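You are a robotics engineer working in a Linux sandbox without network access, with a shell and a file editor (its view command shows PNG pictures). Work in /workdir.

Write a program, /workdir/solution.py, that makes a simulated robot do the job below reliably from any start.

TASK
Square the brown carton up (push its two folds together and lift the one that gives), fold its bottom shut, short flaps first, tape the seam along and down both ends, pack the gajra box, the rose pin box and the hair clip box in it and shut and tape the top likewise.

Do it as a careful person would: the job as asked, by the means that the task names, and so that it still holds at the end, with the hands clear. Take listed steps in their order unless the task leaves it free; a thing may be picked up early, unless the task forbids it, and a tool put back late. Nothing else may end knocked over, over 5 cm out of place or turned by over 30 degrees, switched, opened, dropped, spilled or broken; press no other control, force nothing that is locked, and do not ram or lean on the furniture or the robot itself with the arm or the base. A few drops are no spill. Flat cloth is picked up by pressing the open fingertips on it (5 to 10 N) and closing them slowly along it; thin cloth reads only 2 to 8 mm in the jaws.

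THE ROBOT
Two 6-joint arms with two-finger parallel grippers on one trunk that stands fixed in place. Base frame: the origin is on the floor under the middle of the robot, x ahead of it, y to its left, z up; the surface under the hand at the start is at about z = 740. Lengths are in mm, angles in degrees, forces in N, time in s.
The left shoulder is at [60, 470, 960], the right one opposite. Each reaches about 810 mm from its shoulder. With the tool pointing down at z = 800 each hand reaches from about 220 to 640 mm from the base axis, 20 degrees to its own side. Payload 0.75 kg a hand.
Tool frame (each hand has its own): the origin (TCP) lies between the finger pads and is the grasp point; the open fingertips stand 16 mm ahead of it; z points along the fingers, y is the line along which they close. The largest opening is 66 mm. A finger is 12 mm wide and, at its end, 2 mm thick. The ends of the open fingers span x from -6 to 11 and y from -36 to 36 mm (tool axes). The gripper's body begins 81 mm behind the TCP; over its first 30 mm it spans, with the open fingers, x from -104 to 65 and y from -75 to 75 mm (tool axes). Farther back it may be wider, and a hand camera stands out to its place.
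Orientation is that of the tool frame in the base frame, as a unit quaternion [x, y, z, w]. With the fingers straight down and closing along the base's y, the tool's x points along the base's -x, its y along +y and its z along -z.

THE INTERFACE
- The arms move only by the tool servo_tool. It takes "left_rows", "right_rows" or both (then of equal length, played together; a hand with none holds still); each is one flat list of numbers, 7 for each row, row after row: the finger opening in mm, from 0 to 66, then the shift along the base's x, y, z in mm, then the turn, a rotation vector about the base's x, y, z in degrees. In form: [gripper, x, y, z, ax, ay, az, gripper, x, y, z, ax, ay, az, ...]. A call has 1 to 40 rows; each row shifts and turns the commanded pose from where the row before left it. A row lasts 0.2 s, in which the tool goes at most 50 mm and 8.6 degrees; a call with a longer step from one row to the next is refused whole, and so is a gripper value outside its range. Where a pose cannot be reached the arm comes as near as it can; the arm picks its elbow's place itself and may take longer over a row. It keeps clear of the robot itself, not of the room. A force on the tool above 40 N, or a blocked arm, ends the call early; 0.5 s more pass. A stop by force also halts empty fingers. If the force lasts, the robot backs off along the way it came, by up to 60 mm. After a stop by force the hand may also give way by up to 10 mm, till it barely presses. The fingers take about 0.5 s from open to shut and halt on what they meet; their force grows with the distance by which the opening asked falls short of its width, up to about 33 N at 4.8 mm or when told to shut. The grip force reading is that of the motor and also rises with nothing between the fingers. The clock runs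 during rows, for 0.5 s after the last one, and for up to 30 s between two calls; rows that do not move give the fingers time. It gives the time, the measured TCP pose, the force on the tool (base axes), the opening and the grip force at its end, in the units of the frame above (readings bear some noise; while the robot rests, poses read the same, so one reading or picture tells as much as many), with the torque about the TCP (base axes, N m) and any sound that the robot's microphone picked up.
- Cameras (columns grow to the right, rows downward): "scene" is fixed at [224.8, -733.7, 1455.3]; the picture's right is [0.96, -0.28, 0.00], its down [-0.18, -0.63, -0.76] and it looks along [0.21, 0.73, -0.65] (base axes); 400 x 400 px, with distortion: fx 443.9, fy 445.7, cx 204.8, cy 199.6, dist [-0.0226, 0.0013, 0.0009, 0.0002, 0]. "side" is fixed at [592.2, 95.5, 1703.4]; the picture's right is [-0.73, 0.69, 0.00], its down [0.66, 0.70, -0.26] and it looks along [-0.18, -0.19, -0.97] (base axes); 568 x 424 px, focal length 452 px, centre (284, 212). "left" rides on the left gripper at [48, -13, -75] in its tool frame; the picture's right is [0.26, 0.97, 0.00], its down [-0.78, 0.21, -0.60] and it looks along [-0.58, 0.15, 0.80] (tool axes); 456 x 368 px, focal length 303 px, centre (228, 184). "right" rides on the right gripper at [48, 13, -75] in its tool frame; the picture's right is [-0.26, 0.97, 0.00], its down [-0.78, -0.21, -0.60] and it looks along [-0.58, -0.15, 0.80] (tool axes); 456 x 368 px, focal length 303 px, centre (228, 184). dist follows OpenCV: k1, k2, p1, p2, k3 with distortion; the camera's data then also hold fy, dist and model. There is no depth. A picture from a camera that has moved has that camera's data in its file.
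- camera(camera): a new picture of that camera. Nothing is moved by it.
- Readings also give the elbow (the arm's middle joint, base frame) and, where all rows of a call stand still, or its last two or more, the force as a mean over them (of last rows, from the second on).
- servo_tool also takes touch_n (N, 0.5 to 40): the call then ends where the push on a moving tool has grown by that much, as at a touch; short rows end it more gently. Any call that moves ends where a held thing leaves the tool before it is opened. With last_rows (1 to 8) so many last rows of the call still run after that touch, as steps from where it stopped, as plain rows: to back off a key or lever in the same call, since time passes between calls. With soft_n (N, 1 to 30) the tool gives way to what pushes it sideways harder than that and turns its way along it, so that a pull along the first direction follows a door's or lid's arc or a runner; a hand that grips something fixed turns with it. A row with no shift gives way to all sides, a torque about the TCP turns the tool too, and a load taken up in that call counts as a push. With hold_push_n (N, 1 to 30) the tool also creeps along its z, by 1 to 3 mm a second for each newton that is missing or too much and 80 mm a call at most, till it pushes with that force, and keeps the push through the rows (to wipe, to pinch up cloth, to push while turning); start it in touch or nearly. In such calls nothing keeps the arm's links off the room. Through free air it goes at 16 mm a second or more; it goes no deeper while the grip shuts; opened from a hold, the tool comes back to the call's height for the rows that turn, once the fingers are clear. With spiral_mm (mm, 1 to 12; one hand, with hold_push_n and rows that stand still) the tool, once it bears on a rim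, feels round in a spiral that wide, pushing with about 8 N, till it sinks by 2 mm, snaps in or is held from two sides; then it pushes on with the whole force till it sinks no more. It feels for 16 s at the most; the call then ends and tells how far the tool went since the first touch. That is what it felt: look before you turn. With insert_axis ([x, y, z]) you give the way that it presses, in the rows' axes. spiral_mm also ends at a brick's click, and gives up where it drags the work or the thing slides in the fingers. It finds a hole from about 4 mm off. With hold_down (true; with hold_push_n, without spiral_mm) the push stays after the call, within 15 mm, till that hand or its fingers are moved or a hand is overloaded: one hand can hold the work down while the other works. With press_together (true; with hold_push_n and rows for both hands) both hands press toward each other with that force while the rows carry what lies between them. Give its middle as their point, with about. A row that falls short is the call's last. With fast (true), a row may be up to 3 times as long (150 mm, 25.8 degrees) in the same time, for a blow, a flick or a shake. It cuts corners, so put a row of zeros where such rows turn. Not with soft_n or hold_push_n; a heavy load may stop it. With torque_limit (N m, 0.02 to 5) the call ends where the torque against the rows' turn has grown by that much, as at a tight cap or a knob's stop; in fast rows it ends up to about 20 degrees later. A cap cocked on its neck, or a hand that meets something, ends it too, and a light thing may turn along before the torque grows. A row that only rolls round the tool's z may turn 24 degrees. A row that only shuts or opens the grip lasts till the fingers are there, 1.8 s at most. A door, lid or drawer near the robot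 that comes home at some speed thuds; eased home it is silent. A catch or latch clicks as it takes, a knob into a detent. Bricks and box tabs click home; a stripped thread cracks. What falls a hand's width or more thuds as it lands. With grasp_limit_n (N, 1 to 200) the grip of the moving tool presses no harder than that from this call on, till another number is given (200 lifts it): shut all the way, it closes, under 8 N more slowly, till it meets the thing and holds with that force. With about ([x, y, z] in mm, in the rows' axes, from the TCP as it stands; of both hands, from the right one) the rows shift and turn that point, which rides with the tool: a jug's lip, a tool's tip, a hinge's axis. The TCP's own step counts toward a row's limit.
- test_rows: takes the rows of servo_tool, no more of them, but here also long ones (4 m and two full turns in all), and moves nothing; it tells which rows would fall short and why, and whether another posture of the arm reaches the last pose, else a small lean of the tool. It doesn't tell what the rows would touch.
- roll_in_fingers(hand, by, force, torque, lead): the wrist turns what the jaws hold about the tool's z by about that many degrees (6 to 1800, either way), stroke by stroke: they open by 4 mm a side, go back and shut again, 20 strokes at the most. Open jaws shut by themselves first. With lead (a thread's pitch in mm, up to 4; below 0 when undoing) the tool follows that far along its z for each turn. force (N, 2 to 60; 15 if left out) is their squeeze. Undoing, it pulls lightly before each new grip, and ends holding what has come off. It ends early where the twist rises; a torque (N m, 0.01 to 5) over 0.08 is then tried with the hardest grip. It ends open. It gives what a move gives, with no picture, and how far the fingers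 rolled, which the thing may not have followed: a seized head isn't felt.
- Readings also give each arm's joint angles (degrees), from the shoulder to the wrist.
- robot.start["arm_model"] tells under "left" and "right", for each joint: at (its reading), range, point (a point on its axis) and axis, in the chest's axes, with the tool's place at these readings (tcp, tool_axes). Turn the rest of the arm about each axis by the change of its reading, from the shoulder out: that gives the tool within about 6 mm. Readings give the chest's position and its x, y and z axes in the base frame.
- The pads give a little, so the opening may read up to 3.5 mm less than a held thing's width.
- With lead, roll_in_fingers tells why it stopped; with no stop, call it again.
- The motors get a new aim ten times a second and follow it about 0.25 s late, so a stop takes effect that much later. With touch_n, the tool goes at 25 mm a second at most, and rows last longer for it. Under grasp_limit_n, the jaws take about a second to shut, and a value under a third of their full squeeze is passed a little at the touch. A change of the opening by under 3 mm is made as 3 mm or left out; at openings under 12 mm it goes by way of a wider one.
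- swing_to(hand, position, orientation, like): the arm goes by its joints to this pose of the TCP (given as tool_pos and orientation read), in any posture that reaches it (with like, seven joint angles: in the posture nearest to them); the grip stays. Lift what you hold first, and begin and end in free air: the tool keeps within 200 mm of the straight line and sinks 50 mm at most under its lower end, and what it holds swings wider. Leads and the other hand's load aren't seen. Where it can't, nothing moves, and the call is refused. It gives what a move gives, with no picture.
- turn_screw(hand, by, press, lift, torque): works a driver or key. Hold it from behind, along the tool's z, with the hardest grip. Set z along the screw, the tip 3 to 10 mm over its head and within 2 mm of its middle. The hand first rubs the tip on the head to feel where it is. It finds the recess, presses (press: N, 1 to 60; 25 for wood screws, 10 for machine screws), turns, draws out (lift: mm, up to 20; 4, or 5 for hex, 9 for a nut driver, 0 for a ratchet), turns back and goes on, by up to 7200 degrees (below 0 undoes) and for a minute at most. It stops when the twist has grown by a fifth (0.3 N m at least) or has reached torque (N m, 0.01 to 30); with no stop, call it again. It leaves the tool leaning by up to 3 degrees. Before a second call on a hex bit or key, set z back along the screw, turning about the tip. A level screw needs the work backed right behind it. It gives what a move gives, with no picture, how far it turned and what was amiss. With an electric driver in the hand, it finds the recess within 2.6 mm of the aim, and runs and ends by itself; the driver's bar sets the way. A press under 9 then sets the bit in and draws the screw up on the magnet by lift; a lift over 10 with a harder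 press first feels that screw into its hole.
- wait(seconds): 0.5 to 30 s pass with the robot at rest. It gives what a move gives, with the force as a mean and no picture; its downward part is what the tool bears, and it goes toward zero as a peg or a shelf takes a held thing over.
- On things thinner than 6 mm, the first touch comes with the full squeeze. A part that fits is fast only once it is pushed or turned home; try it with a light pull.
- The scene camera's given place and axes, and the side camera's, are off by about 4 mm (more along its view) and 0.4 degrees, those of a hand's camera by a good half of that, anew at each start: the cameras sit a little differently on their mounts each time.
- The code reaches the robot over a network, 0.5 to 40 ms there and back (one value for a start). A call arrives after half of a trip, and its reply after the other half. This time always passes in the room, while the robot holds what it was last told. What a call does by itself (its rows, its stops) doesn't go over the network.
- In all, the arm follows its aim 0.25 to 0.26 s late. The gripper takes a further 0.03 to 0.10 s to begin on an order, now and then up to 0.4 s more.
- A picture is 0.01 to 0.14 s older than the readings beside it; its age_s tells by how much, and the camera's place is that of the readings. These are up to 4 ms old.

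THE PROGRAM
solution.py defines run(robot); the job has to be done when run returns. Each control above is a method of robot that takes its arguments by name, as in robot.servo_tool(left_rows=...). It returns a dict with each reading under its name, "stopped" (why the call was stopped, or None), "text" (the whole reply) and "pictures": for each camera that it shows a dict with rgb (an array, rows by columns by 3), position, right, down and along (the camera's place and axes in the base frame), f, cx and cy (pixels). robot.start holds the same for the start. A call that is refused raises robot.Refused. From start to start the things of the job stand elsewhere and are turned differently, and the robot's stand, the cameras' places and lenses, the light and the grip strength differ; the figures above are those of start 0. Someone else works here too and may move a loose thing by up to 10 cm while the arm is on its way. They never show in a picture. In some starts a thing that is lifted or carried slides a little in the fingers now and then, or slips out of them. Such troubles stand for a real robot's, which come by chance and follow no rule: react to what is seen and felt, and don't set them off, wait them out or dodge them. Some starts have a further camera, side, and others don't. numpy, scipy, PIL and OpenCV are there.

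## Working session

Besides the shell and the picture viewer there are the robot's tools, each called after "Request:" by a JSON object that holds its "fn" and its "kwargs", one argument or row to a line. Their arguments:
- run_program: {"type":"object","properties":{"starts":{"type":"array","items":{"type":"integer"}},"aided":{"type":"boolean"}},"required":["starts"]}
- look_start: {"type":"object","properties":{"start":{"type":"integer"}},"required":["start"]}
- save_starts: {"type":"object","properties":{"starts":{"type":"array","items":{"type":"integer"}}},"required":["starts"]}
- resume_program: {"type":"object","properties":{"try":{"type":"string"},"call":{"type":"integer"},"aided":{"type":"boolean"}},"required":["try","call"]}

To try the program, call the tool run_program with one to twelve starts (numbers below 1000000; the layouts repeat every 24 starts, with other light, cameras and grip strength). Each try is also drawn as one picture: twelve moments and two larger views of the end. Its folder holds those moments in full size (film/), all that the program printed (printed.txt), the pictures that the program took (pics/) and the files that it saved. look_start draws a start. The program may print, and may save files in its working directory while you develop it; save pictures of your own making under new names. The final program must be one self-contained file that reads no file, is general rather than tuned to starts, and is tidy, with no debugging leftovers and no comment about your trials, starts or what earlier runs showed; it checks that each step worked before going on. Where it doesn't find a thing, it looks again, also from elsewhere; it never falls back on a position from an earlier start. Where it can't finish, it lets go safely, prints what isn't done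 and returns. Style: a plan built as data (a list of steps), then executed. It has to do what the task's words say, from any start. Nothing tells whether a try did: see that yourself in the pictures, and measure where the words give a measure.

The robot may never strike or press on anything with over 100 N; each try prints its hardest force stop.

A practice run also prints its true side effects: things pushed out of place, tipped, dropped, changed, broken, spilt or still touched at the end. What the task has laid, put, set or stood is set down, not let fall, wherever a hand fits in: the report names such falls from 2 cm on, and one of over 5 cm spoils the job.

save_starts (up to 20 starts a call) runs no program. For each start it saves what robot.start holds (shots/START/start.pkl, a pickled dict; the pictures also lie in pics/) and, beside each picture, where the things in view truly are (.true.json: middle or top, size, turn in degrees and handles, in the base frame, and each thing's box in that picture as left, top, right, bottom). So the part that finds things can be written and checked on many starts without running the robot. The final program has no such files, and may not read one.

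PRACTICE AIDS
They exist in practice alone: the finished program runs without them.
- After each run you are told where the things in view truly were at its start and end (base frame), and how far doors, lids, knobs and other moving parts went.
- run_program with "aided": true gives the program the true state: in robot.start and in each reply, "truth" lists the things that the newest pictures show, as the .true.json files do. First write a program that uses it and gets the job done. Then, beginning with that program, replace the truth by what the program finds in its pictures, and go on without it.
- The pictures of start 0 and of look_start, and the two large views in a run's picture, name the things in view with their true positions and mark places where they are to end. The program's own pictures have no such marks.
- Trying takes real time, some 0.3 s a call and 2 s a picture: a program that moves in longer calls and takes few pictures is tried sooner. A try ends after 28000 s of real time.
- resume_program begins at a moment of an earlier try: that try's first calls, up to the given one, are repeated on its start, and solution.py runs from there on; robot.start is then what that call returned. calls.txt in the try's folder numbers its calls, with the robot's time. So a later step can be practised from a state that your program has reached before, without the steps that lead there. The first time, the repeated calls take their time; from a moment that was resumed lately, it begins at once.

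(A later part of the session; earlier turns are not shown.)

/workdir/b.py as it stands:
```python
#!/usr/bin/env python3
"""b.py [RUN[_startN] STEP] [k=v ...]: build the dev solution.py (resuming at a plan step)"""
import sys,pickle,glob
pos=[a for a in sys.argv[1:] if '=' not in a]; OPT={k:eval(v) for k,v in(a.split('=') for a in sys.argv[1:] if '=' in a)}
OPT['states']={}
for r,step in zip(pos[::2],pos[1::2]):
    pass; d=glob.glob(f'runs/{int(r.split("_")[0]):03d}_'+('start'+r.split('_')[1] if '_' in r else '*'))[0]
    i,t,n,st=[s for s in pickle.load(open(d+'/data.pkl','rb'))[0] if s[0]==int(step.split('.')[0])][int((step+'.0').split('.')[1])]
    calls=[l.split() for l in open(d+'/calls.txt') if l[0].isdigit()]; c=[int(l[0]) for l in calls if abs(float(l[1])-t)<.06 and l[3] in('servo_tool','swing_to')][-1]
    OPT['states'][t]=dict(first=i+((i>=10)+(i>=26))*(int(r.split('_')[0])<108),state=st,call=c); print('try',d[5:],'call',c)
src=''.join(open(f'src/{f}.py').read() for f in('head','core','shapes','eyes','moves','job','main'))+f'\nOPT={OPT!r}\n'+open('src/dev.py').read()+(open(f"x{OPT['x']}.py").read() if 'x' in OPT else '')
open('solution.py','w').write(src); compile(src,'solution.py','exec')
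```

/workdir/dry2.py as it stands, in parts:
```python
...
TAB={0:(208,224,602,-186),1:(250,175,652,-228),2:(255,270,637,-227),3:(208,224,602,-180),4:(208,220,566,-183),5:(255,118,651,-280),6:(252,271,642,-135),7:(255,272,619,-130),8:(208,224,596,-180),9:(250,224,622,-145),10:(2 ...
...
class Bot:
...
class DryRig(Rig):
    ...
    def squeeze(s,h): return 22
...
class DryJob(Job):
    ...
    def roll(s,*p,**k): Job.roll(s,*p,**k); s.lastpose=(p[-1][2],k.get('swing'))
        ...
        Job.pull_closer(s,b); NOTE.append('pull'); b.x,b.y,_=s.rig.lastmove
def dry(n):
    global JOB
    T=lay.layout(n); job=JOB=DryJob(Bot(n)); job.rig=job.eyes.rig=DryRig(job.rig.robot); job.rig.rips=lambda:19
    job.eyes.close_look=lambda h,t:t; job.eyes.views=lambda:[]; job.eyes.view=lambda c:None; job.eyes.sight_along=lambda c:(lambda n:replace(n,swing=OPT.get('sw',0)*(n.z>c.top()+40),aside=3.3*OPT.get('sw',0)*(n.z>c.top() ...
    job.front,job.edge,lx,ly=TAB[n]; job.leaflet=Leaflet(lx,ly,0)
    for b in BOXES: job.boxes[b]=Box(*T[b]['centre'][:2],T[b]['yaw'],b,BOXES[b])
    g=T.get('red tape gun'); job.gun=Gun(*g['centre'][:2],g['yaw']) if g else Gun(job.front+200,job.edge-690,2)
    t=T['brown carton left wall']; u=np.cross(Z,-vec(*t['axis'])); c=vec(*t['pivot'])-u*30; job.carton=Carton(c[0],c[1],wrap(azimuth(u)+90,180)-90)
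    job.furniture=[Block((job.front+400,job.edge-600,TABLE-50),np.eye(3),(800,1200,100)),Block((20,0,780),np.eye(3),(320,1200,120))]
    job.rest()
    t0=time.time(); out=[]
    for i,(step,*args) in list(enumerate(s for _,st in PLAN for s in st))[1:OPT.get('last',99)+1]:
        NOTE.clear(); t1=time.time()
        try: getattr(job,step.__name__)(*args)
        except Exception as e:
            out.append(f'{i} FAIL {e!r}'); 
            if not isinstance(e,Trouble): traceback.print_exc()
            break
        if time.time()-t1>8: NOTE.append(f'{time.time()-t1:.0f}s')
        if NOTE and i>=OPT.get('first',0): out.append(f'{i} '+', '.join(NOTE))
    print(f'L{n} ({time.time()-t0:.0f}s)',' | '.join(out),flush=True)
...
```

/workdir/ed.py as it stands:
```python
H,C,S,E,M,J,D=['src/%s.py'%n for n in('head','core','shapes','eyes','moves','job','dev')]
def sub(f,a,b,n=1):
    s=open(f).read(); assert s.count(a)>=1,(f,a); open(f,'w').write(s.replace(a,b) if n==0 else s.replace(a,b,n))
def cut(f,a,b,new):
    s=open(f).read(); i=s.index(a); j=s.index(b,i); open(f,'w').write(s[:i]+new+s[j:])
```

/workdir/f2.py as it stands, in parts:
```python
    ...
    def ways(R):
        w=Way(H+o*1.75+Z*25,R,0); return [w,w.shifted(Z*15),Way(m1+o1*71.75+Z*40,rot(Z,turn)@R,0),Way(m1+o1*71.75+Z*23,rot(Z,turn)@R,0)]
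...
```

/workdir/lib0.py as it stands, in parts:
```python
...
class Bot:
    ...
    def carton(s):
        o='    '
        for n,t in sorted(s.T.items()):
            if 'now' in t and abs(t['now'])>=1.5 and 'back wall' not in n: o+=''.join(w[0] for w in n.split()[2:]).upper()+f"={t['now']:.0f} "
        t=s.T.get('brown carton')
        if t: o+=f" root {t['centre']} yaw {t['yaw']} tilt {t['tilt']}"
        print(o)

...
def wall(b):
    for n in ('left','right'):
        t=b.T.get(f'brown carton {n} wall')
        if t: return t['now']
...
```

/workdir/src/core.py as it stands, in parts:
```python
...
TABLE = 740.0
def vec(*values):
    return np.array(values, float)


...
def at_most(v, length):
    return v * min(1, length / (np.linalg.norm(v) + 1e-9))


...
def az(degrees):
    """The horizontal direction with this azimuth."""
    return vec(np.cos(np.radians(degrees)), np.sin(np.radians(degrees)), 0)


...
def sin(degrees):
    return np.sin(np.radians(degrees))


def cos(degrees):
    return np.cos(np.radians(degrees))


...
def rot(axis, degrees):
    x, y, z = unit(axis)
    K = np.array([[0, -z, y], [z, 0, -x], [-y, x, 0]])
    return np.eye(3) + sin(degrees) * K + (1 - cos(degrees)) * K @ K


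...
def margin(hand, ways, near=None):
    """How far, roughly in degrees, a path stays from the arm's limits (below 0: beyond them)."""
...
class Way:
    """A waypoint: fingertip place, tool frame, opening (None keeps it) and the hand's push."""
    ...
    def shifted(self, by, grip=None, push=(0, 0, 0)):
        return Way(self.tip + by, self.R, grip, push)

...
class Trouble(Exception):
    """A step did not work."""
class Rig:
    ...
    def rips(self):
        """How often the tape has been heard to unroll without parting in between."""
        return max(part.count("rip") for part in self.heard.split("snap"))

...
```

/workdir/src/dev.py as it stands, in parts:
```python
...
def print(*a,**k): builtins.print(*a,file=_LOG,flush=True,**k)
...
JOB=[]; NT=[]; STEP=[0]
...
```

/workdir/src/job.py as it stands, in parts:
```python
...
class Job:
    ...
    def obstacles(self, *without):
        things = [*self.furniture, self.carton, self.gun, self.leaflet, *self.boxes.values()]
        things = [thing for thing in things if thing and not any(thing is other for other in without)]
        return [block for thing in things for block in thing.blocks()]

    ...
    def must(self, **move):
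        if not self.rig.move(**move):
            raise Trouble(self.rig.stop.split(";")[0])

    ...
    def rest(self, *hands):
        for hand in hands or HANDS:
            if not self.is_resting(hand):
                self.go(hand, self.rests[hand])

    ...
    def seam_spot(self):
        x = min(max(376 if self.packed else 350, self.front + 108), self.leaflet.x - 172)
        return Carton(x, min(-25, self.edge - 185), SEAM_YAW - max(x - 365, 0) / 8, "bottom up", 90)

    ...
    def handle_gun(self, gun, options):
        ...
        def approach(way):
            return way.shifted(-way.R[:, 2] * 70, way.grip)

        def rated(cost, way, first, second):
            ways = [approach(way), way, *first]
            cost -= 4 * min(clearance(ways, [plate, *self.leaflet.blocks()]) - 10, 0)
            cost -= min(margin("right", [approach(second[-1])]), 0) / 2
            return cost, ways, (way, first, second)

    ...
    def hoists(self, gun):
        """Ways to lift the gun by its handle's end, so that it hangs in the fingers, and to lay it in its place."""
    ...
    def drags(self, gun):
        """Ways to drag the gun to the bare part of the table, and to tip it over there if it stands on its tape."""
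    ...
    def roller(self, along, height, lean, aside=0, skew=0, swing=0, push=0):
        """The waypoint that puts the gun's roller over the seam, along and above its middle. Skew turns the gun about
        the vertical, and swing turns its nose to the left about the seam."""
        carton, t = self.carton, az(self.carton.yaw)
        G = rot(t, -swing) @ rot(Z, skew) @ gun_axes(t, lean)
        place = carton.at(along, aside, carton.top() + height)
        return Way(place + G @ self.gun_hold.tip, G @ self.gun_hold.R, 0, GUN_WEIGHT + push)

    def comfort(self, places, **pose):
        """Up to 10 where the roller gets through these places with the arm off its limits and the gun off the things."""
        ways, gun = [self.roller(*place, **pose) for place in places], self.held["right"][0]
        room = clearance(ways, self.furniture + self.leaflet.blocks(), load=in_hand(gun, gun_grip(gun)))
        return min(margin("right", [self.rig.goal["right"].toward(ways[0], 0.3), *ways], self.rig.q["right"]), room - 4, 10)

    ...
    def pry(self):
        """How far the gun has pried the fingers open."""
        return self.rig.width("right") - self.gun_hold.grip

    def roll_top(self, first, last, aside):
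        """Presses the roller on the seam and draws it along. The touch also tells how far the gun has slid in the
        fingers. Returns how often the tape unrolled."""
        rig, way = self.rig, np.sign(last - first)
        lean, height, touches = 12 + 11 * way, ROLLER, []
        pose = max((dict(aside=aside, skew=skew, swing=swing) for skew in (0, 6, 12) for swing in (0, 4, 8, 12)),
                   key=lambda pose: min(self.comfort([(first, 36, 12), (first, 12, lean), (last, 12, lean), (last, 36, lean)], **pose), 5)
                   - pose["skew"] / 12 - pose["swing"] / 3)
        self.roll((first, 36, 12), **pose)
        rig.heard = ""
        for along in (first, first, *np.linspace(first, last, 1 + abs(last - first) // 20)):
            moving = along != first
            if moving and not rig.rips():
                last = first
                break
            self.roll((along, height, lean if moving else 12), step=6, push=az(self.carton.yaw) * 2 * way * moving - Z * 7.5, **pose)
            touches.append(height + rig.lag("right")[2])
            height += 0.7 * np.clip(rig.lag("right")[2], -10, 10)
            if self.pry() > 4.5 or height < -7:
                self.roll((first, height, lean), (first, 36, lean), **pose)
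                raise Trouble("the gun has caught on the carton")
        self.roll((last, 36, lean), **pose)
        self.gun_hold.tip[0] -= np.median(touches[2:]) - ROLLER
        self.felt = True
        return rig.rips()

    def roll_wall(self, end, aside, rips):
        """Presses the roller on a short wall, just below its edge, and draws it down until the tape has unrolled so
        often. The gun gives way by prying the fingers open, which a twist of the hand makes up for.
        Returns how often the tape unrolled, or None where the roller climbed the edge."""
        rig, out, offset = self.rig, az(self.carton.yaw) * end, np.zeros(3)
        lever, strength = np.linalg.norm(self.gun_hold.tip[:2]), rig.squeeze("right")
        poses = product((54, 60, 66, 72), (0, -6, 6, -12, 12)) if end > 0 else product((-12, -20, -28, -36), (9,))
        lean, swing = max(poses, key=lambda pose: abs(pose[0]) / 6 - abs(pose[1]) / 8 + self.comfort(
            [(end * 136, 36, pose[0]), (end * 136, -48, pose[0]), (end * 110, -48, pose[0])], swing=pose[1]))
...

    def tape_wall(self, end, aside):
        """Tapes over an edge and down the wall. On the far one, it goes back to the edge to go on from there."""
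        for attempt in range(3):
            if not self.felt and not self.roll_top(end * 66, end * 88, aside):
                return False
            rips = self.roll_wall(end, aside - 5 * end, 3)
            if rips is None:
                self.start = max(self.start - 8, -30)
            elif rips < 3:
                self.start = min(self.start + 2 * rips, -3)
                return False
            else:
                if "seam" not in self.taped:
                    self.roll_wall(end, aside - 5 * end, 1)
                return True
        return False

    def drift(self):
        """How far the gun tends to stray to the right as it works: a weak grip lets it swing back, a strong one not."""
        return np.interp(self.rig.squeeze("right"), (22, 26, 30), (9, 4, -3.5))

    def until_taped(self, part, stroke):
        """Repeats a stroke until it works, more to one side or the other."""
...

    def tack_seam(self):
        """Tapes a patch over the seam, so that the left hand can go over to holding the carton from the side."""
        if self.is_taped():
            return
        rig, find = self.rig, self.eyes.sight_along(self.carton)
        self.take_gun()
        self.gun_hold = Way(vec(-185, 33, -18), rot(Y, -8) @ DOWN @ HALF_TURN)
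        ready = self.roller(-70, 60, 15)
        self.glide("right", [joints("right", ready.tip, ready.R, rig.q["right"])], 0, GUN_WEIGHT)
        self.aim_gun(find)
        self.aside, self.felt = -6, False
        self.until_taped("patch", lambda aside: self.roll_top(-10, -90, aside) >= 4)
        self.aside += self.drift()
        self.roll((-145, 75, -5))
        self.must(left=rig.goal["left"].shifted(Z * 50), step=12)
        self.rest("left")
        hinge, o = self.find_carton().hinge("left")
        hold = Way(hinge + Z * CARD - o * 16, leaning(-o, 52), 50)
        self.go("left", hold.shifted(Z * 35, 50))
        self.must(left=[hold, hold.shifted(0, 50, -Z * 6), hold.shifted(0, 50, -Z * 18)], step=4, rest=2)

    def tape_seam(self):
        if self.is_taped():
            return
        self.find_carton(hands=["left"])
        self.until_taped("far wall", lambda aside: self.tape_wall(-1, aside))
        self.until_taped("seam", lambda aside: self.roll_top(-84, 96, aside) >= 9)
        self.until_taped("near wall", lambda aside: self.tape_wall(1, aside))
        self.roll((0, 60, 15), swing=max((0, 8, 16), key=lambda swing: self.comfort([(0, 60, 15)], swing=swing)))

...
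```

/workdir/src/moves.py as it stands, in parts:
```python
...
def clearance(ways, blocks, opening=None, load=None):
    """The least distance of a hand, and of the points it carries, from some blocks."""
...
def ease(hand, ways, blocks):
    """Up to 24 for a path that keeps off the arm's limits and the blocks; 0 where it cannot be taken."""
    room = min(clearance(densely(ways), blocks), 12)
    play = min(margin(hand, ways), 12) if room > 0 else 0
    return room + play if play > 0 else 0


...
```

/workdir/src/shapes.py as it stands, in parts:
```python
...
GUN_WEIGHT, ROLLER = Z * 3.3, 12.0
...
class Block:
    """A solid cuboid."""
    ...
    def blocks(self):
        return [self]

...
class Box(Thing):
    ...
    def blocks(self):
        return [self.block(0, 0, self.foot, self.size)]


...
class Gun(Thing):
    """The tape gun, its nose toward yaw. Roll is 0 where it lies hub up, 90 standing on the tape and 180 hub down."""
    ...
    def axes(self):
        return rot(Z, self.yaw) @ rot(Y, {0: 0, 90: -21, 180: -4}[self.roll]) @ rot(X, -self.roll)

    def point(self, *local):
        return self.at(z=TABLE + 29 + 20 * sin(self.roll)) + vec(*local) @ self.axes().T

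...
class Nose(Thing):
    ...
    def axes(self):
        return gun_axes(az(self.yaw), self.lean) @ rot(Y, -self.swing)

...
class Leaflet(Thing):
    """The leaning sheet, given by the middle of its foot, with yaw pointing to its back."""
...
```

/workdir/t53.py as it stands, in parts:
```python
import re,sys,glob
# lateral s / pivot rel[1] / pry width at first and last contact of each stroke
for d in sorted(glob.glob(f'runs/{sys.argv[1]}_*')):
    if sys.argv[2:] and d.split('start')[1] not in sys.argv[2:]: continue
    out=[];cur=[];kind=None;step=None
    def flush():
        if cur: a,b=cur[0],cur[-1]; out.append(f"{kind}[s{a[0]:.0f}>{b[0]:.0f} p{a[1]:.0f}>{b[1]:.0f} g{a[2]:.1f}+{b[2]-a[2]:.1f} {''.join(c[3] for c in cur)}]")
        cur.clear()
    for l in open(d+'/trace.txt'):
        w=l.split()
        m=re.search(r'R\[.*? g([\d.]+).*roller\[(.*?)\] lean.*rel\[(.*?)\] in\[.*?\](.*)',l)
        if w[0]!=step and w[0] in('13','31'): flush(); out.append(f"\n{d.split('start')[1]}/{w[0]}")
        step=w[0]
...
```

View /workdir/m.png

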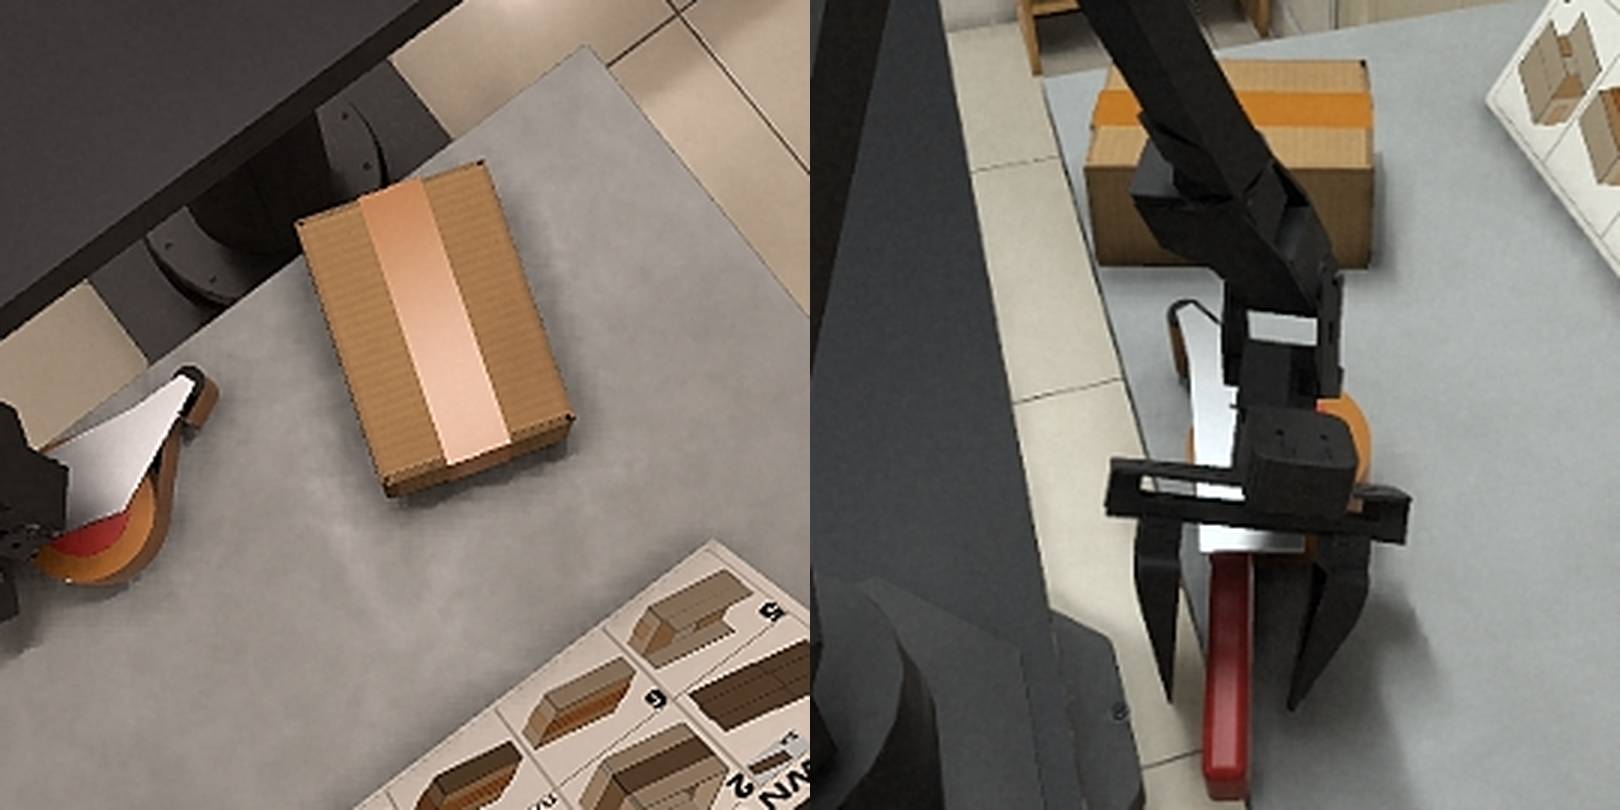

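```bash
cd /workdir && cat src/moves.py; grep -n "^class Gun" -A42 src/shapes.py; grep -n "def pick" -A10 src/job.py
```

```text
# ---------------------------------------------------------------- planning free moves


def clearance(ways, blocks, opening=None, load=None):
    """The least distance of a hand, and of the points it carries, from some blocks."""
    points = []
    for way in ways:
        opening = opening if way.grip is None else way.grip
        local = hand_points(opening or 0) if load is None else np.r_[hand_points(opening or 0), load]
        points.append(way.tip + local @ way.R.T)
    return min([block.distance(np.concatenate(points)).min() for block in blocks], default=np.inf)


def ease(hand, ways, blocks):
    """Up to 24 for a path that keeps off the arm's limits and the blocks; 0 where it cannot be taken."""
    room = min(clearance(densely(ways), blocks), 12)
    play = min(margin(hand, ways), 12) if room > 0 else 0
    return room + play if play > 0 else 0


def choose(hand, options, blocks=()):
    """Of (cost, waypoints, result) options, the result that is easiest for its cost."""
    best = (-np.inf, None)
    for cost, ways, result in sorted(options, key=lambda option: option[0]):
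        if 24 - cost <= best[0]:
            break
        value = ease(hand, ways, blocks)
        if value and value - cost > best[0]:
            best = (value - cost, result)
    return best[1]


def joint_path(hand, stops):
    """Joint angles in small steps through these postures."""
    path = []
    for a, b in zip(stops, stops[1:]):
        count = 1 + int(np.abs((b - a) / vec(4, 5, 5, 7, 7, 7)).max())
        path += [a + (b - a) * t for t in np.arange(1, count + 1) / count]
    return path


def route(hand, first, last, blocks, opening, load=None):
    """Postures to pass between two postures so as to keep clear of the blocks."""
    def lifted(q, height):
        tip, R = chain(hand, q)[:2]
        return joints(hand, tip + Z * height, R, q)

    def room(path):
        return clearance([Way(*chain(hand, q)[:2]) for q in path], blocks, opening, load)

    enough, best = min(25, room([first, last]) - 3), (-np.inf, [first, last])
    for up, over, back in sorted(product((0, 50, 110, 180), (0, 50, 110, 180), (0, 15, 35)),
                                 key=lambda option: option[0] + option[1] + 6 * option[2]):
        a, b = lifted(first, up), lifted(last, over)
        stops = [first, a, (a + b) / 2 - vec(0, back, 0, 0, 0, 0), b, last]
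        if all(np.all(np.abs(q - stop)[3:] < 45) and q[4] < max(122, stop[4] + 1) for q, stop in ((a, first), (b, last))):
            best = max(best, (room(joint_path(hand, stops)), stops), key=lambda option: option[0])
        if best[0] >= enough:
            break
    return best[1]


def touch_down(way):
    """Waypoints that ease a hand down onto something hard and then build up its push."""
    return ([way.shifted(Z * height, way.grip) for height in range(15, -1, -3)]
            + [way.shifted(0, way.grip, way.push * share) for share in (0.3, 0.65, 1)])


def viewpoint(hand, target, R, distance):
    """The waypoint from which a hand's camera has a place in the middle of its picture."""
    return Way(target - R @ (SIGHT[hand] * distance + LENS[hand]), R, 66)


def box_grip(box, tilt=0, along=0, side=0, depth=20):
    """The fingertips' pose for holding a box across its width."""
    return Way(box.at(along, 0, box.foot + box.size[2] - depth), rot(az(box.yaw), side) @ leaning(az(box.yaw), tilt))


def in_hand(thing, way):
    """The corners of a thing that is gripped at a waypoint, in the tool's axes."""
    return (thing.corners() - way.tip) @ way.R


def carried(way, frame):
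    """A function that gives the waypoint for other places of a frame (origin, axes) that is fixed to the hand."""
    tip, R = frame[1].T @ (way.tip - frame[0]), frame[1].T @ way.R
    return lambda origin, axes, **more: Way(origin + axes @ tip, axes @ R, **more)


def wall_frame(carton):
    """The frame of the long wall by which the carton is stood up and carried."""
    (hinge, out), k = carton.hinge("right"), carton.frame()[3]
    return hinge, np.column_stack([np.cross(out, k), out, k])


def gun_grip(gun):
    """The fingertips' pose for holding the lying gun by its handle."""
    tip, R = gun.at(-43, -18, TABLE + 3), rot(Z, gun.yaw) @ DOWN @ HALF_TURN
    roll = joints("right", tip, R)[5]
    return Way(tip, R @ rot(Z, np.clip(roll, -167, 167) - roll), 55)


def handle_grip(pad, yaw, roll, tilt, side=0):
    """The fingertips' pose that puts the pads at a place on the fallen gun's handle."""
    R = rot(az(yaw), side) @ leaning(az(yaw), tilt) @ rot(Z, roll)
    return Way(pad + R[:, 2] * 20, R, 60)


def with_gun(way):
    """The nearest waypoint that the right arm reaches while it carries the gun."""
    wrist = way.tip - way.R[:, 2] * HAND - SHOULDER["right"]
    out, roll = np.hypot(*wrist[:2]), joints("right", way.tip, way.R)[5]
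    shift = np.clip(out, 280, np.sqrt(575**2 - wrist[2]**2)) - out
    return Way(way.tip + level(wrist) * shift, way.R @ rot(Z, np.clip(roll, -160, 160) - roll), 0, GUN_WEIGHT)


def gun_axes(t, lean):
    """The axes of the gun hanging nose down, leaning toward the direction t in which it travels."""
    nose, flank = -Z * cos(lean) - t * sin(lean), np.cross(Z, t)
    return np.column_stack([nose, np.cross(flank, nose), flank])
76:class Gun(Thing):
77-    """The tape gun, its nose toward yaw. Roll is 0 where it lies hub up, 90 standing on the tape and 180 hub down."""
78-    roll: int = 0
79-
80-    def axes(self):
81-        return rot(Z, self.yaw) @ rot(Y, {0: 0, 90: -21, 180: -4}[self.roll]) @ rot(X, -self.roll)
82-
83-    def point(self, *local):
84-        return self.at(z=TABLE + 29 + 20 * sin(self.roll)) + vec(*local) @ self.axes().T
85-
86-    def apart(self, other):
87-        return np.hypot(self.x - other.x, self.y - other.y) + abs(wrap(self.yaw - other.yaw)) + abs(self.roll - other.roll)
88-
89-    def blocks(self):
90-        parts = (((-89, -18, 0), (128, 22, 36)), ((35, 8.5, 0), (104, 104, 58)), ((115, -35, 0), (76, 56, 56)))
91-        return [Block(self.point(*centre), self.axes(), size) for centre, size in parts]
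92-
93-    def patches(self, eye):
94-        side = np.sign((eye - self.point(0, 0, 0)) @ self.axes()[:, 2])
95-        ring, axle = np.array([az(a) for a in range(0, 390, 30)]), vec(35, 8.5, 2)
96-        disc = np.array([[ring[0], *ring[i:i + 3]] for i in range(0, 12, 2)])
97-        band = np.array([[a + Z, b + Z, b - Z, a - Z] for a, b in zip(ring, ring[1:])])
98-        hub, roll = axle + disc * 38 + Z * 25 * side, axle + np.r_[band, disc + Z * side] * (54, 54, 24)
99-        plate = [(None, self.point([(-45, -40, -27), (-45, 8, -27), (55, 28, -27), (155, -58, -27)]))]
100-        return plate * int(side < 0) + [("red", np.r_[self.blocks()[0].faces(), self.point(*hub)]), ("tape", self.point(*roll))]
101-
102-
103-@dataclass
104-class Nose(Thing):
105-    """The taped nose of the hanging gun. It travels toward yaw and the handle leans that way. The roller lies aside
106-    to the left of x, y, z, and the nose is swung to the left."""
107-    z: float
108-    lean: float
109-    aside: float = 0.0
110-    swing: float = 0.0
111-
112-    def axes(self):
113-        return gun_axes(az(self.yaw), self.lean) @ rot(Y, -self.swing)
114-
115-    def faces(self):
116-        rim = np.array([vec(-100, 5, 0)] + [az(a) * 12.5 for a in range(-85, 96, 30)] + [vec(-100, 15, 0)])
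117-        band = np.array([[a + Z * 24, b + Z * 24, b - Z * 24, a - Z * 24] for a, b in zip(rim, rim[1:])])
118-        return self.at(0, self.aside, self.z) + band @ self.axes().T
66:    def pick(self, hand, options, what, *without):
67-        found = choose(hand, options, self.obstacles(*without) + self.other_arm(hand))
68-        if found is None:
69-            raise Trouble(f"the {hand} hand cannot get at {what}")
70-        return found
71-
72-    def release(self, hand, opening):
73-        self.held.pop(hand, None)
74-        self.rig.move(**{hand: self.rig.goal[hand].shifted(0, opening)}, rest=3, options={"grasp_limit_n": 200})
75-
76-    def withdraw(self, hand):
```

```bash
cd /workdir && cp -r src bak/s128 && grep -n "def hand_points" -A14 src/shapes.py; grep -l "handle_gun\|drags" *.py; cat > t58.py <<'E'
import sys; sys.argv=sys.argv[:1]
exec(open('dry2.py').read().split("def dry(n)")[0])
job=JOB=DryJob(Bot(9)); job.rig=DryRig(job.rig.robot)
job.front,job.edge,lx,ly=TAB[9]; job.leaflet=Leaflet(lx,ly,0); job.carton=replace(job.seam_spot(),stance='upright',near=90,far=90,left=90,right=90)
job.furniture=[Block((job.front+400,job.edge-600,TABLE-50),np.eye(3),(800,1200,100)),Block((20,0,780),np.eye(3),(320,1200,120))]
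job.gun_home=Gun(450,-466,2); gun=job.gun=Gun(303,-336,73,180); job.rest()
plate=job.furniture[1]
shield=Block(gun.point(20,-16,-27),gun.axes(),(130,48,4))
out=[]
for cost,way,first,second in [*job.drags(gun),*job.hoists(gun)]:
    ap=way.shifted(-way.R[:,2]*70,way.grip); ways=[ap,way,*first]
    c=cost-4*min(clearance(ways,[plate,*job.leaflet.blocks()])-10,0)
    v=ease('right',ways,job.obstacles(gun,plate,job.leaflet))
    if v: out.append((round(v-c),cost,way.tip.round(),(way.R[:,2]*100),way.grip,len(first),round(clearance(ways[:2],gun.blocks()[1:])),round(clearance(ways[:2],[shield]))))
for o in sorted(out,key=lambda o:-o[0])[:25]: print(*o)
E
OMP_NUM_THREADS=1 python3 t58.py
```

```text
203:def hand_points(opening):
204-    """Points on the outside of a gripper, from the fingertips in the tool's axes."""
205-    points = [(x, side * (opening / 2 + 2 + 0.31 * d), -d) for d in (0, 15, 30, 48, 65)
206-              for x in (-6 - 0.34 * d, 0, 6 + 0.43 * d) for side in (1, -1)]
207-    points += [(x, y, -d) for d in (88, 111) for x in (-33, 0, 33) for y in (-75, -38, 0, 38, 75)]
208-    points += [(65, y, -d) for d in (81, 111) for y in (-25, 0, 25)]
209-    points += [(x, y, -d) for d in (111, 151) for x in (-55, -108) for y in (-22, 22)]
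210-    points += [(x, y, -d) for d in (165, 216) for x, y in 28 * SIGNS]
211-    return np.array(points)
212-
213-
214-def arm_blocks(hand, q):
215-    """A gripper's fingers, body and cameras, its wrist and its forearm."""
216-    tip, R, places, axes = chain(hand, q)
217-    parts = (((3, 0, -45), (50, 60, 70)), ((0, 0, -100), (66, 150, 26)), ((50, 0, -96), (32, 50, 32)),
e53.py
e60.py
solution.py
t38.py
t39.py
t55.py
x8.py
7 5.833333333333334 [ 242. -457.  751.] [-35. -34. -88.] 60 4 21 1
7 7.5 [ 242. -463.  755.] [-38. -62. -68.] 60 4 -4 0
4 8.833333333333334 [ 242. -457.  751.] [-35. -34. -88.] 60 4 0 5
4 10.5 [ 242. -463.  755.] [-38. -62. -68.] 60 4 -22 3
3 3.75 [ 244. -449.  750.] [-25.   8. -97.] 60 4 48 33
0 6.75 [ 244. -449.  750.] [-25.   8. -97.] 60 4 54 57
-5 6.75 [ 245. -464.  755.] [-21. -68. -71.] 60 4 -16 -2
-11 2.0833333333333335 [ 247. -458.  751.] [-12. -40. -91.] 60 4 21 2
-11 3.75 [ 245. -464.  755.] [-21. -68. -71.] 60 4 -4 6
-14 5.083333333333334 [ 247. -458.  751.] [-12. -40. -91.] 60 4 7 7
-26 43.75 [ 259. -417.  750.] [-21. -68. -71.] 60 3 -17 5
-27 42.083333333333336 [ 261. -411.  746.] [-12. -40. -91.] 60 3 -2 -2
-28 43.75 [ 254. -435.  748.] [-21. -68. -71.] 60 3 -12 5
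-28 42.083333333333336 [ 261. -411.  746.] [-12. -40. -91.] 60 3 -7 3
-35 43.75 [ 259. -417.  750.] [-21. -68. -71.] 60 3 -20 5
-37 43.75 [ 254. -435.  748.] [-21. -68. -71.] 60 3 -18 5
-44 43.75 [ 247. -459.  746.] [-21. -68. -71.] 60 3 -25 1
-47 42.083333333333336 [ 256. -429.  744.] [-12. -40. -91.] 60 3 -2 -2
-47 42.083333333333336 [ 256. -429.  744.] [-12. -40. -91.] 60 3 -7 3
-48 64.08333333333333 [ 264. -402.  746.] [-12. -40. -91.] 38 3 -2 -2
-48 65.75 [ 262. -407.  750.] [-21. -68. -71.] 38 3 -23 -1
-49 64.08333333333333 [ 264. -402.  746.] [-12. -40. -91.] 38 3 -7 3
-54 47.5 [ 263. -418.  750.] [ -3. -73. -68.] 60 3 -16 2
-54 43.75 [ 247. -459.  746.] [-21. -68. -71.] 60 3 -8 6
-56 69.5 [ 259. -406.  751.] [-38. -62. -68.] 38 3 -20 2
```

```bash
cd /workdir && cat > e75.py <<'E'
from ed import *
sub(S,'''        parts = (((-89, -18, 0), (128, 22, 36)), ((35, 8.5, 0), (104, 104, 58)), ((115, -35, 0), (76, 56, 56)))
''','''        """The handle, the roll, the nose and the side plate."""
        parts = (((-89, -18, 0), (128, 22, 36)), ((35, 8.5, 0), (104, 104, 58)), ((115, -35, 0), (76, 56, 56)),
                 ((20, -16, -27), (130, 48, 4)))
''')
sub(J,'''            cost -= min(margin("right", [approach(second[-1])]), 0) / 2
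''','''            cost -= 4 * min(clearance(ways[:2], gun.blocks()[1:]) - 10, 0)
            cost -= min(margin("right", [approach(second[-1])]), 0) / 2
''')
cut(J,'    def roll_wall(self','    def tape_wall(self','''    def wall_pose(self, end):
        """The gun's lean and turn at a short wall: as square to the wall as the arm allows."""
        def rating(lean, pose):
            places = [(end * 136, 36, lean), (end * 136, -48, lean), (end * 110, -48, lean)]
            return self.comfort(places, **pose) + abs(lean) / 6 + pose["skew"] / 4 - abs(pose["swing"]) / 8

        poses = ((54, 60, 66, 72), (8, 4, 0), (0, -6, 6, -12, 12)) if end > 0 else ((-12, -20, -28, -36), (0,), (9,))
        return max(((lean, dict(skew=skew, swing=swing)) for lean, skew, swing in product(*poses)),
                   key=lambda option: rating(*option))

    def roll_wall(self, end, aside, rips):
        """Presses the roller on a short wall, just below its edge, and draws it down until the tape has unrolled so
        often. The gun gives way by prying the fingers open, which a twist and a rise of the hand make up for.
        Returns how often the tape unrolled, or None where the roller climbed the edge."""
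        rig, out, offset = self.rig, az(self.carton.yaw) * end, np.zeros(3)
        lever, strength = np.linalg.norm(self.gun_hold.tip[:2]), rig.squeeze("right")
        lean, pose = self.wall_pose(end)

        def press(along, height, force):
            """Returns whether the roller is still on the wall."""
            way = self.roller(end * along, height + 1.4 * min(force, 5), lean, aside, push=-out * force, **pose)
            moment = GUN_WEIGHT[2] * (lever - 110) * sin(lean - 8) + force * lever * cos(abs(lean - 10) + 9)
            twist = np.clip(1.05 * moment / strength - 14, np.interp(self.pry(), (0.3, 2, 7), (0, 8, 17)), 23)
            twisted = Way(way.tip + offset, rot(np.cross(Z, out), twist) @ way.R, 0, way.push)
            self.must(right=twisted, step=6, turn=3, rest=1)
            miss = rig.pose("right")[0] - way.tip
            offset[:] = at_most(offset - 0.7 * (miss - out * (miss @ out)), 12)
            return miss @ out > -24 and miss[2] < 9

        self.roll((end * 136, 36, lean), (end * 136, self.start, lean), aside=aside, **pose)
        press(124, self.start, 0)
        rig.heard, self.felt, height, force, on_wall = "", False, self.start, 0, True
        while on_wall and not rig.rips() and force < 7 and self.pry() < 2 + 1.5 * rips:
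            force += max(0.5, 0.3 * (6 - force))
            on_wall = press(116, height, force)
        while on_wall and 0 < rig.rips() < rips and height > self.start - 44:
            height, force = height - 6, max(force + 0.15, 5.1)
            on_wall = press(116, height, force)
        self.roll((end * 136, height, lean), (end * 136, 36, lean), step=8, aside=aside, **pose)
        return rig.rips() if on_wall else None

''')
E
python3 e75.py && sed -i 's/s.lastpose=(p\[-1\]\[2\],k.get(.swing.))/s.lastpose=(p[-1][2],k.get("skew"),k.get("swing"))/' dry2.py && time OMP_NUM_THREADS=1 ./dry2.py 0 1 5 9 14 17 2 7 w=1 first=14 | cut -c1-600
```

```text
L1 (11s) 14 (-36, 0, 9), (-36, 0, 9), (72, 8, 0) | 32 (-36, 0, 9), (-36, 0, 9), (54, 8, -12)
L0 (12s) 14 (-36, 0, 9), (-36, 0, 9), (72, 8, 0) | 32 (-20, 0, 9), (-20, 0, 9), (54, 8, -12)
L9 (10s) 14 (-36, 0, 9), (-36, 0, 9), (72, 8, 0) | 32 (-20, 0, 9), (-20, 0, 9), (54, 8, -12)
L5 (13s) 14 (-36, 0, 9), (-36, 0, 9), (72, 8, 0) | 32 (-28, 0, 9), (-28, 0, 9), (54, 8, -12)
L17 (9s) 14 (-36, 0, 9), (-36, 0, 9), (72, 8, 6) | 21 pack:r~-4 | 23 pack:r~-4 | 25 pack:r~-4 | 32 (-28, 0, 9), (-28, 0, 9), (54, 8, -6)
L14 (11s) 14 (-28, 0, 9), (-28, 0, 9), (72, 8, 0) | 32 (-12, 0, 9), (-12, 0, 9), (54, 8, -12)
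L2 (11s) 14 (-36, 0, 9), (-36, 0, 9), (66, 8, 0) | 32 (-36, 0, 9), (-36, 0, 9), (54, 8, -12)
L7 (11s) 14 (-36, 0, 9), (-36, 0, 9), (72, 8, 0) | 32 (-20, 0, 9), (-20, 0, 9), (54, 8, -12)
real	0m45.251s
user	1m28.773s
sys	0m0.167s
```

```bash
cd /workdir && sed -i 's/\[1:900\]/[1:2500]/' t53.py && python3 t53.py 128 62 64 71 80 81 77 | sed 's/ g[0-9.]*+/ +/g'; grep -h -E "roll_(top|wall)|!! T" runs/128_start64/log.txt | sed 's/  roll_//; s/rips //' | cut -c1-26 | tr '\n' ';'
```

```text
62/13 top[s3>-0 p0>1 +1.9 RRRR] far[s2>1 p-3>-2 +5.0 RR] top[s-10>-14 p1>0 +0.6 R] far[s-9>-7 p-2>-2 +5.3 SRR] top[s8>7 p1>-0 +0.6 RR] far[s14>17 p-2>-2 +5.6 RR] top[s-30>-33 p1>1 +0.0 ] far[s17>21 p1>1 +7.7 ] 
62/13 top[s-6>-8 p-5>-4 +0.0 RR] far[s-7>-4 p-5>-4 +3.4 RRR] far[s-11>-4 p-4>-4 +3.4 R] top[s-8>-12 p-3>-4 +0.0 RRRRRRRRRR] near[s-5>-9 p-5>-3 +4.3 RR] top[s-5>-15 p-8>-6 +-0.6 SRR] near[s15>-0 p-15>-13 +4.7 RR] top[s35>35 p-13>-14 +0.0 ] near[s6>6 p-17>-19 +4.1 RR] top[s54>54 p-15>-15 +0.0 ] 
62/13 top[s-7>-14 p1>2 +0.0 RR] near[s-2>-8 p-1>1 +3.1 RRR] 
62/31 top[s7>-0 p-6>-4 +1.6 RRRR] far[s-2>-1 p-8>-7 +6.2 RRSRR] top[s-16>-18 p-6>-5 +0.0 ] far[s-2>1 p-5>-5 +6.5 RRR] far[s-5>-2 p-4>-4 +3.7 R] top[s-1>4 p-4>-4 +0.6 RRRRRRRRRR] near[s9>15 p-5>-4 +8.4 SRRSRR] top[s4>-5 p-6>-6 +-0.3 RR] near[s13>4 p-10>-6 +7.7 RRR]
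64/13 top[s3>-2 p6>6 +0.8 RRRRR] far[s16>12 p-2>-1 +3.5 RR] top[s-1>-16 p3>6 +0.1 RR] far[s-4>-3 p2>1 +2.9 RRR] far[s-5>-7 p3>2 +0.2 R] top[s-8>-15 p5>6 +0.0 RRRRRRRR] top[s-23>-25 p6>6 +0.0 ] top[s-4>-5 p6>6 +0.0 RRRRRRRRRR] near[s3>-0 p5>7 +3.4 RRR] 
64/31 top[s-1>-8 p-2>-2 +1.6 RRRRR] far[s1>2 p-6>-6 +3.8 RRRSR] far[s-4>1 p-5>-6 +2.7 SR] top[s-1>-3 p-2>-3 +0.0 RRRRRRRRRR] near[s0>-7 p-3>-3 +6.8 RRSRR] top[s15>17 p-9>-12 +-0.2 ] near[s41>36 p-12>-12 +5.8 ] top[s16>21 p-14>-17 +-0.4 R] near[s29>21 p-17>-17 +1.2 ] top[s23>23 p-17>-18 +0.0 ] near[s82>84 p-17>-17 +7.8 ] 
64/31 top[s-8>-10 p-3>-3 +0.0 RRR] near[s-4>-12 p-3>-2 +6.3 RRSR] top[s6>4 p-9>-10 +-1.2 RR] near[s10>4 p-10>-10 +6.3 RRR]
71/13 top[s5>-4 p-17>-15 +0.0 RRRRR] far[s1>1 p-16>-16 +0.0 RRR] far[s3>3 p-16>-16 +0.0 R] top[s2>3 p-15>-15 +0.0 RRRRRRRRRRR] near[s9>-2 p-15>-11 +0.8 RRR] 
71/31 top[s-0>-7 p-4>-4 +0.2 RRRRR] far[s-2>1 p-6>-6 +1.5 RRR] far[s-1>-2 p-5>-5 +0.7 R] top[s2>8 p-4>-5 +0.0 RRRRRRRRRR] near[s13>-2 p-5>-3 +4.0 RRSRR] top[s49>49 p-13>-15 +0.0 ] near[s31>20 p-14>-13 +5.7 ] top[s76>76 p-17>-18 +0.0 ] near[s26>21 p-17>-17 +4.8 ] 
71/31 top[s4>3 p-8>-7 +0.0 RRR] near[s6>-8 p-7>-4 +3.4 RRRSR]
77/13 top[s1>-5 p2>3 +0.3 RRRRRR] far[s-5>-14 p1>3 +3.4 R] top[s-37>-37 p8>8 +0.0 ] far[s-18>-13 p7>6 +5.3 ] top[s-48>-47 p8>7 +0.0 ] far[s3>8 p6>5 +4.7 RR] 
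77/13 top[s-1>-7 p-2>-1 +0.0 RR] far[s-4>-13 p-2>-0 +3.4 R] top[s-19>-19 p1>1 +0.0 ] far[s-0>-13 p0>3 +3.4 RR] top[s-30>-32 p-0>-0 +0.0 ] far[s18>5 p-1>2 +4.3 RR] 
77/13 top[s-5>-9 p-12>-11 +0.0 RR] far[s-9>-15 p-12>-10 +1.9 R] top[s-21>-21 p-10>-10 +0.0 ] far[s2>4 p-12>-12 +4.0 RR] top[s-45>-46 p-8>-8 +0.0 ] far[s10>10 p-10>-10 +3.4 RR] 
77/13 top[s-2>-11 p-3>-1 +0.3 RR] far[s-10>-14 p-2>-1 +4.0 ] top[s-23>-23 p1>0 +0.0 ] far[s-5>-1 p-0>-0 +5.6 RR] top[s-44>-45 p2>2 +0.0 ] far[s2>-11 p1>5 +5.2 ]
80/13 top[s3>-4 p7>8 +0.0 RRRRRR] far[s-2>-4 p8>7 +0.0 RRR] far[s2>-3 p7>7 +0.0 R] top[s4>-0 p9>9 +0.0 RRRRRRRRRR] near[s4>6 p10>10 +1.0 RRR] 
80/31 top[s1>-13 p5>7 +0.4 RRRRRR] far[s-12>-11 p7>7 +2.3 SRRR] far[s-10>-13 p6>6 +0.7 R] top[s-2>3 p7>7 +0.0 RRRRRRRRRR] near[s7>6 p7>3 +6.3 RRSRR] top[s44>40 p-1>-2 +0.0 ] near[s22>12 p-1>-1 +6.0 RRR]
81/13 top[s3>-2 p-2>-1 +0.2 RRRRR] far[s3>-3 p-2>-1 +0.4 RRR] far[s-2>-6 p-1>-0 +0.0 R] top[s3>2 p-0>-0 +0.0 RRRRRRRRRR] near[s9>-19 p-1>9 +1.1 RRR] 
81/31 top[s4>-3 p-0>0 +0.2 RRRRR] far[s-5>-4 p-0>-0 +2.0 RRR] far[s-5>-5 p-0>-0 +0.4 R] top[s-1>8 p1>-0 +0.0 RRRRRRRRRRR] near[s12>4 p-0>-1 +3.9 RRSRR] top[s41>43 p-6>-8 +0.0 ] near[s25>14 p-8>-8 +4.0 RRSRR] top[s73>74 p-11>-12 +0.0 ] near[s21>8 p-11>-11 +4.2 RRSRR]
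top -10 -90 -6 5 RRRRR g22;wall -1 6 3 2 RRS g23;top -66 -88 11 2 RR g22;wall -1 16 3 3 RRR g23;wall -1 16 1 1 R g23;top -84 96 11 8 RRRRRRRR g;top -84 96 21 0  g22;top -84 96 -1 10 RRRRRRRRR;wall 1 -6 3 3 RRR g25;top -10 -90 -6 5 RRRRR g22;wall -1 5 3 3 RRRSR g22;wall -1 5 1 1 SR g22;top -84 96 0 10 RRRRRRRRRR;wall 1 -5 3 2 RRSRR g22;top 66 88 10 0  g22;wall 1 -17 3 0  g26;top 66 88 25 1 R g21;wall 1 20 3 None  g21;top 66 88 25 0  g21;wall 1 -32 3 0  g26;!! TROUBLE ['tape_seam:196;top 66 88 1 3 RRR g22;wall 1 -4 3 2 RRSR g23;top 66 88 11 2 RR g22;wall 1 6 3 3 RRR g25;
```

```bash
cd /workdir && sed -n 10,22p src/job.py && cat > e76.py <<'E'
from ed import *
cut(J,'    def wall_pose(self','    def tack_seam(self','''    def tape_top(self, first, last, rips):
        """Strokes along the seam, more to one side or the other until the tape unrolls so often."""
        for aside in self.aside + vec(0, -13, 13, -26, 26):
            if self.roll_top(first, last, aside) >= rips:
                self.aside = aside
                return
        raise Trouble("the tape does not stick to the seam")

    def wall_pose(self, end):
        """The gun's lean and turn at a short wall: as square to the wall as the arm allows."""
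        def rating(lean, pose):
            places = [(end * 136, 36, lean), (end * 136, -48, lean), (end * 110, -48, lean)]
            return self.comfort(places, **pose) + abs(lean) / 6 + pose["skew"] / 4 - abs(pose["swing"]) / 8

        aside = self.aside - 4 * (end > 0)
        poses = ((54, 60, 66, 72), (8, 4, 0), (0, -6, 6, -12, 12)) if end > 0 else ((-12, -20, -28, -36), (0,), (9,))
        return max(((lean, dict(aside=aside, skew=skew, swing=swing)) for lean, skew, swing in product(*poses)),
                   key=lambda option: rating(*option))

    def roll_wall(self, end, rips):
        """Presses the roller on a short wall, just below its edge, and draws it down until the tape has unrolled so
        often. The gun gives way by prying the fingers open, which a twist and a rise of the hand make up for; held
        aslant, it also sinks and swings back. Returns how often the tape unrolled, or None if the roller rode up."""
        rig, out, offset = self.rig, az(self.carton.yaw) * end, np.zeros(3)
        lever, strength = np.linalg.norm(self.gun_hold.tip[:2]), rig.squeeze("right")
        lean, pose = self.wall_pose(end)
        aslant = max(-pose["swing"], 0)
        start = self.higher - 12 + 0.4 * aslant

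        def press(along, height, force):
            """Returns whether the roller is still on the wall."""
            way = self.roller(end * along, height + 1.4 * min(force, 5), lean, push=-out * force, **pose)
            moment = GUN_WEIGHT[2] * (lever - 110) * sin(lean - 8) + force * lever * cos(abs(lean - 10) + 9)
            twist = np.clip(1.05 * moment / strength - 14, np.interp(self.pry(), (0.3, 2, 7), (0, 8, 17)), 23)
            twisted = Way(way.tip + offset, rot(np.cross(Z, out), twist) @ way.R, 0, way.push)
            self.must(right=twisted, step=6, turn=3, rest=1)
            miss = rig.pose("right")[0] - way.tip
            offset[:] = at_most(offset - 0.7 * (miss - out * (miss @ out)), 12)
            return miss @ out > -24 and miss[2] < 9

        self.roll((end * 136, 36, lean), (end * 136, start, lean), **pose)
        press(124, start, 0)
        rig.heard, self.felt, height, force, on_wall = "", False, start, 0, True
        while on_wall and not rig.rips() and force < 7 and self.pry() < 2 + 1.5 * rips:
            force += max(0.5, 0.3 * (6 - force))
            on_wall = press(116, height, force)
        while on_wall and 0 < rig.rips() < rips and height > start - 44:
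            height, force = height - 6, max(force + 0.15, 5.1)
            on_wall = press(116, height, force)
        self.aside += 2 * aslant * min(self.pry() / 3, 1)
        self.roll((end * 136, height, lean), (end * 136, 36, lean), step=8, **pose)
        return rig.rips() if on_wall else None

    def tape_wall(self, end):
        """Tapes over an edge and down the wall. On the far one, it goes back to the edge to go on from there."""
        for attempt in range(4):
            if not self.felt:
                self.tape_top(end * 66, end * 88, 2)
            rips = self.roll_wall(end, 3)
            if rips is None:
                self.higher -= 8
            elif rips < 2:
                self.aside -= 7 * rips
            elif rips == 2:
                self.higher = min(self.higher + 6, 18)
            else:
                if "seam" not in self.taped:
                    self.roll_wall(end, 1)
                self.higher = 0
                return
        raise Trouble("the tape does not stick to the wall")

''')
sub(J,'''        self.aside, self.felt = -6, False
        self.until_taped("patch", lambda aside: self.roll_top(-10, -90, aside) >= 4)
        self.aside += self.drift()
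''','''        self.aside, self.felt = -7.5, False
        if "patch" not in self.taped:
            self.tape_top(-10, -90, 4)
            self.taped.add("patch")
''')
cut(J,'''        self.until_taped("far wall"''','''        self.roll((0, 60, 15), swing''','''        for part, stroke, *arguments in (("far wall", self.tape_wall, -1), ("seam", self.tape_top, -84, 96, 9),
                                         ("near wall", self.tape_wall, 1)):
            if part not in self.taped:
                stroke(*arguments)
                self.taped.add(part)
''')
E
python3 e76.py; grep -n "self.start\b\|self.felt" src/job.py; cat sm.sh
```

```text
class Job:
    def __init__(self, robot):
        self.rig = Rig(robot)
        self.eyes = Eyes(self.rig)
        self.rests = {hand: self.eyes.out_of_view(hand) for hand in HANDS}
        self.carton = self.gun = self.leaflet = None
        self.boxes, self.packed, self.furniture = {}, [], []
        self.front = self.edge = self.gun_home = self.gun_hold = self.doubted = None
        self.held, self.taped, self.gaps = {}, set(), []
        self.attempt, self.aside, self.start, self.felt = 0, 0, 0, False

    # ------------------------------------------------------------ moving

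19:        self.attempt, self.aside, self.start, self.felt = 0, 0, 0, False
834:        self.felt = True
879:        rig.heard, self.felt, height, force, on_wall = "", False, start, 0, True
893:            if not self.felt:
919:        self.aside, self.felt = -7.5, False
#!/bin/bash
for d in $(ls -d runs/$1_* | sort -V); do echo "## ${d##*start} $(grep -E '== END|GAVE|FAILED' $d/log.txt | cut -c1-80)"; awk '/^== /{s=$2} /Trying|STOPPED|SHORT|thud|moved\?|nose None|rips (False|[01] )|did not get/{print s": "$0}' $d/log.txt | sed -E 's/; the commanded.*//; s/\(the readings.*//; s/  +/ /g' | cut -c1-130 | head -${2:-10}; done
```

```bash
cd /workdir && cat > e77.py <<'E'
from ed import *
sub(J,'self.attempt, self.aside, self.start, self.felt','self.attempt, self.aside, self.higher, self.felt')
sub(J,'''            if moving and not rig.rips():
                last = first
                break
''','')
sub(J,'''                raise Trouble("the gun has caught on the carton")
        self.roll((last, 36, lean), **pose)
''','''                raise Trouble("the gun has caught on the carton")
            if moving and not rig.rips():
                break
        self.roll((along, 36, lean), **pose)
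''')
E
python3 e77.py; sed -i 's/rips (False|\[01\] )/rips (None|0 )|3 rips [12] /' sm.sh; OMP_NUM_THREADS=1 ./dry2.py 0 17 w=1 first=14 | cut -c1-300; ./b.py cap=7 cap1=4
```

```text
L17 (9s) 14 (-36, 0, 9), (-36, 0, 9), (72, 8, 6) | 21 pack:r~-4 | 23 pack:r~-4 | 25 pack:r~-4 | 32 (-28, 0, 9), (-28, 0, 9), (54, 8, -6)
L0 (12s) 14 (-36, 0, 9), (-36, 0, 9), (72, 8, 0) | 32 (-20, 0, 9), (-20, 0, 9), (54, 8, -12)
```

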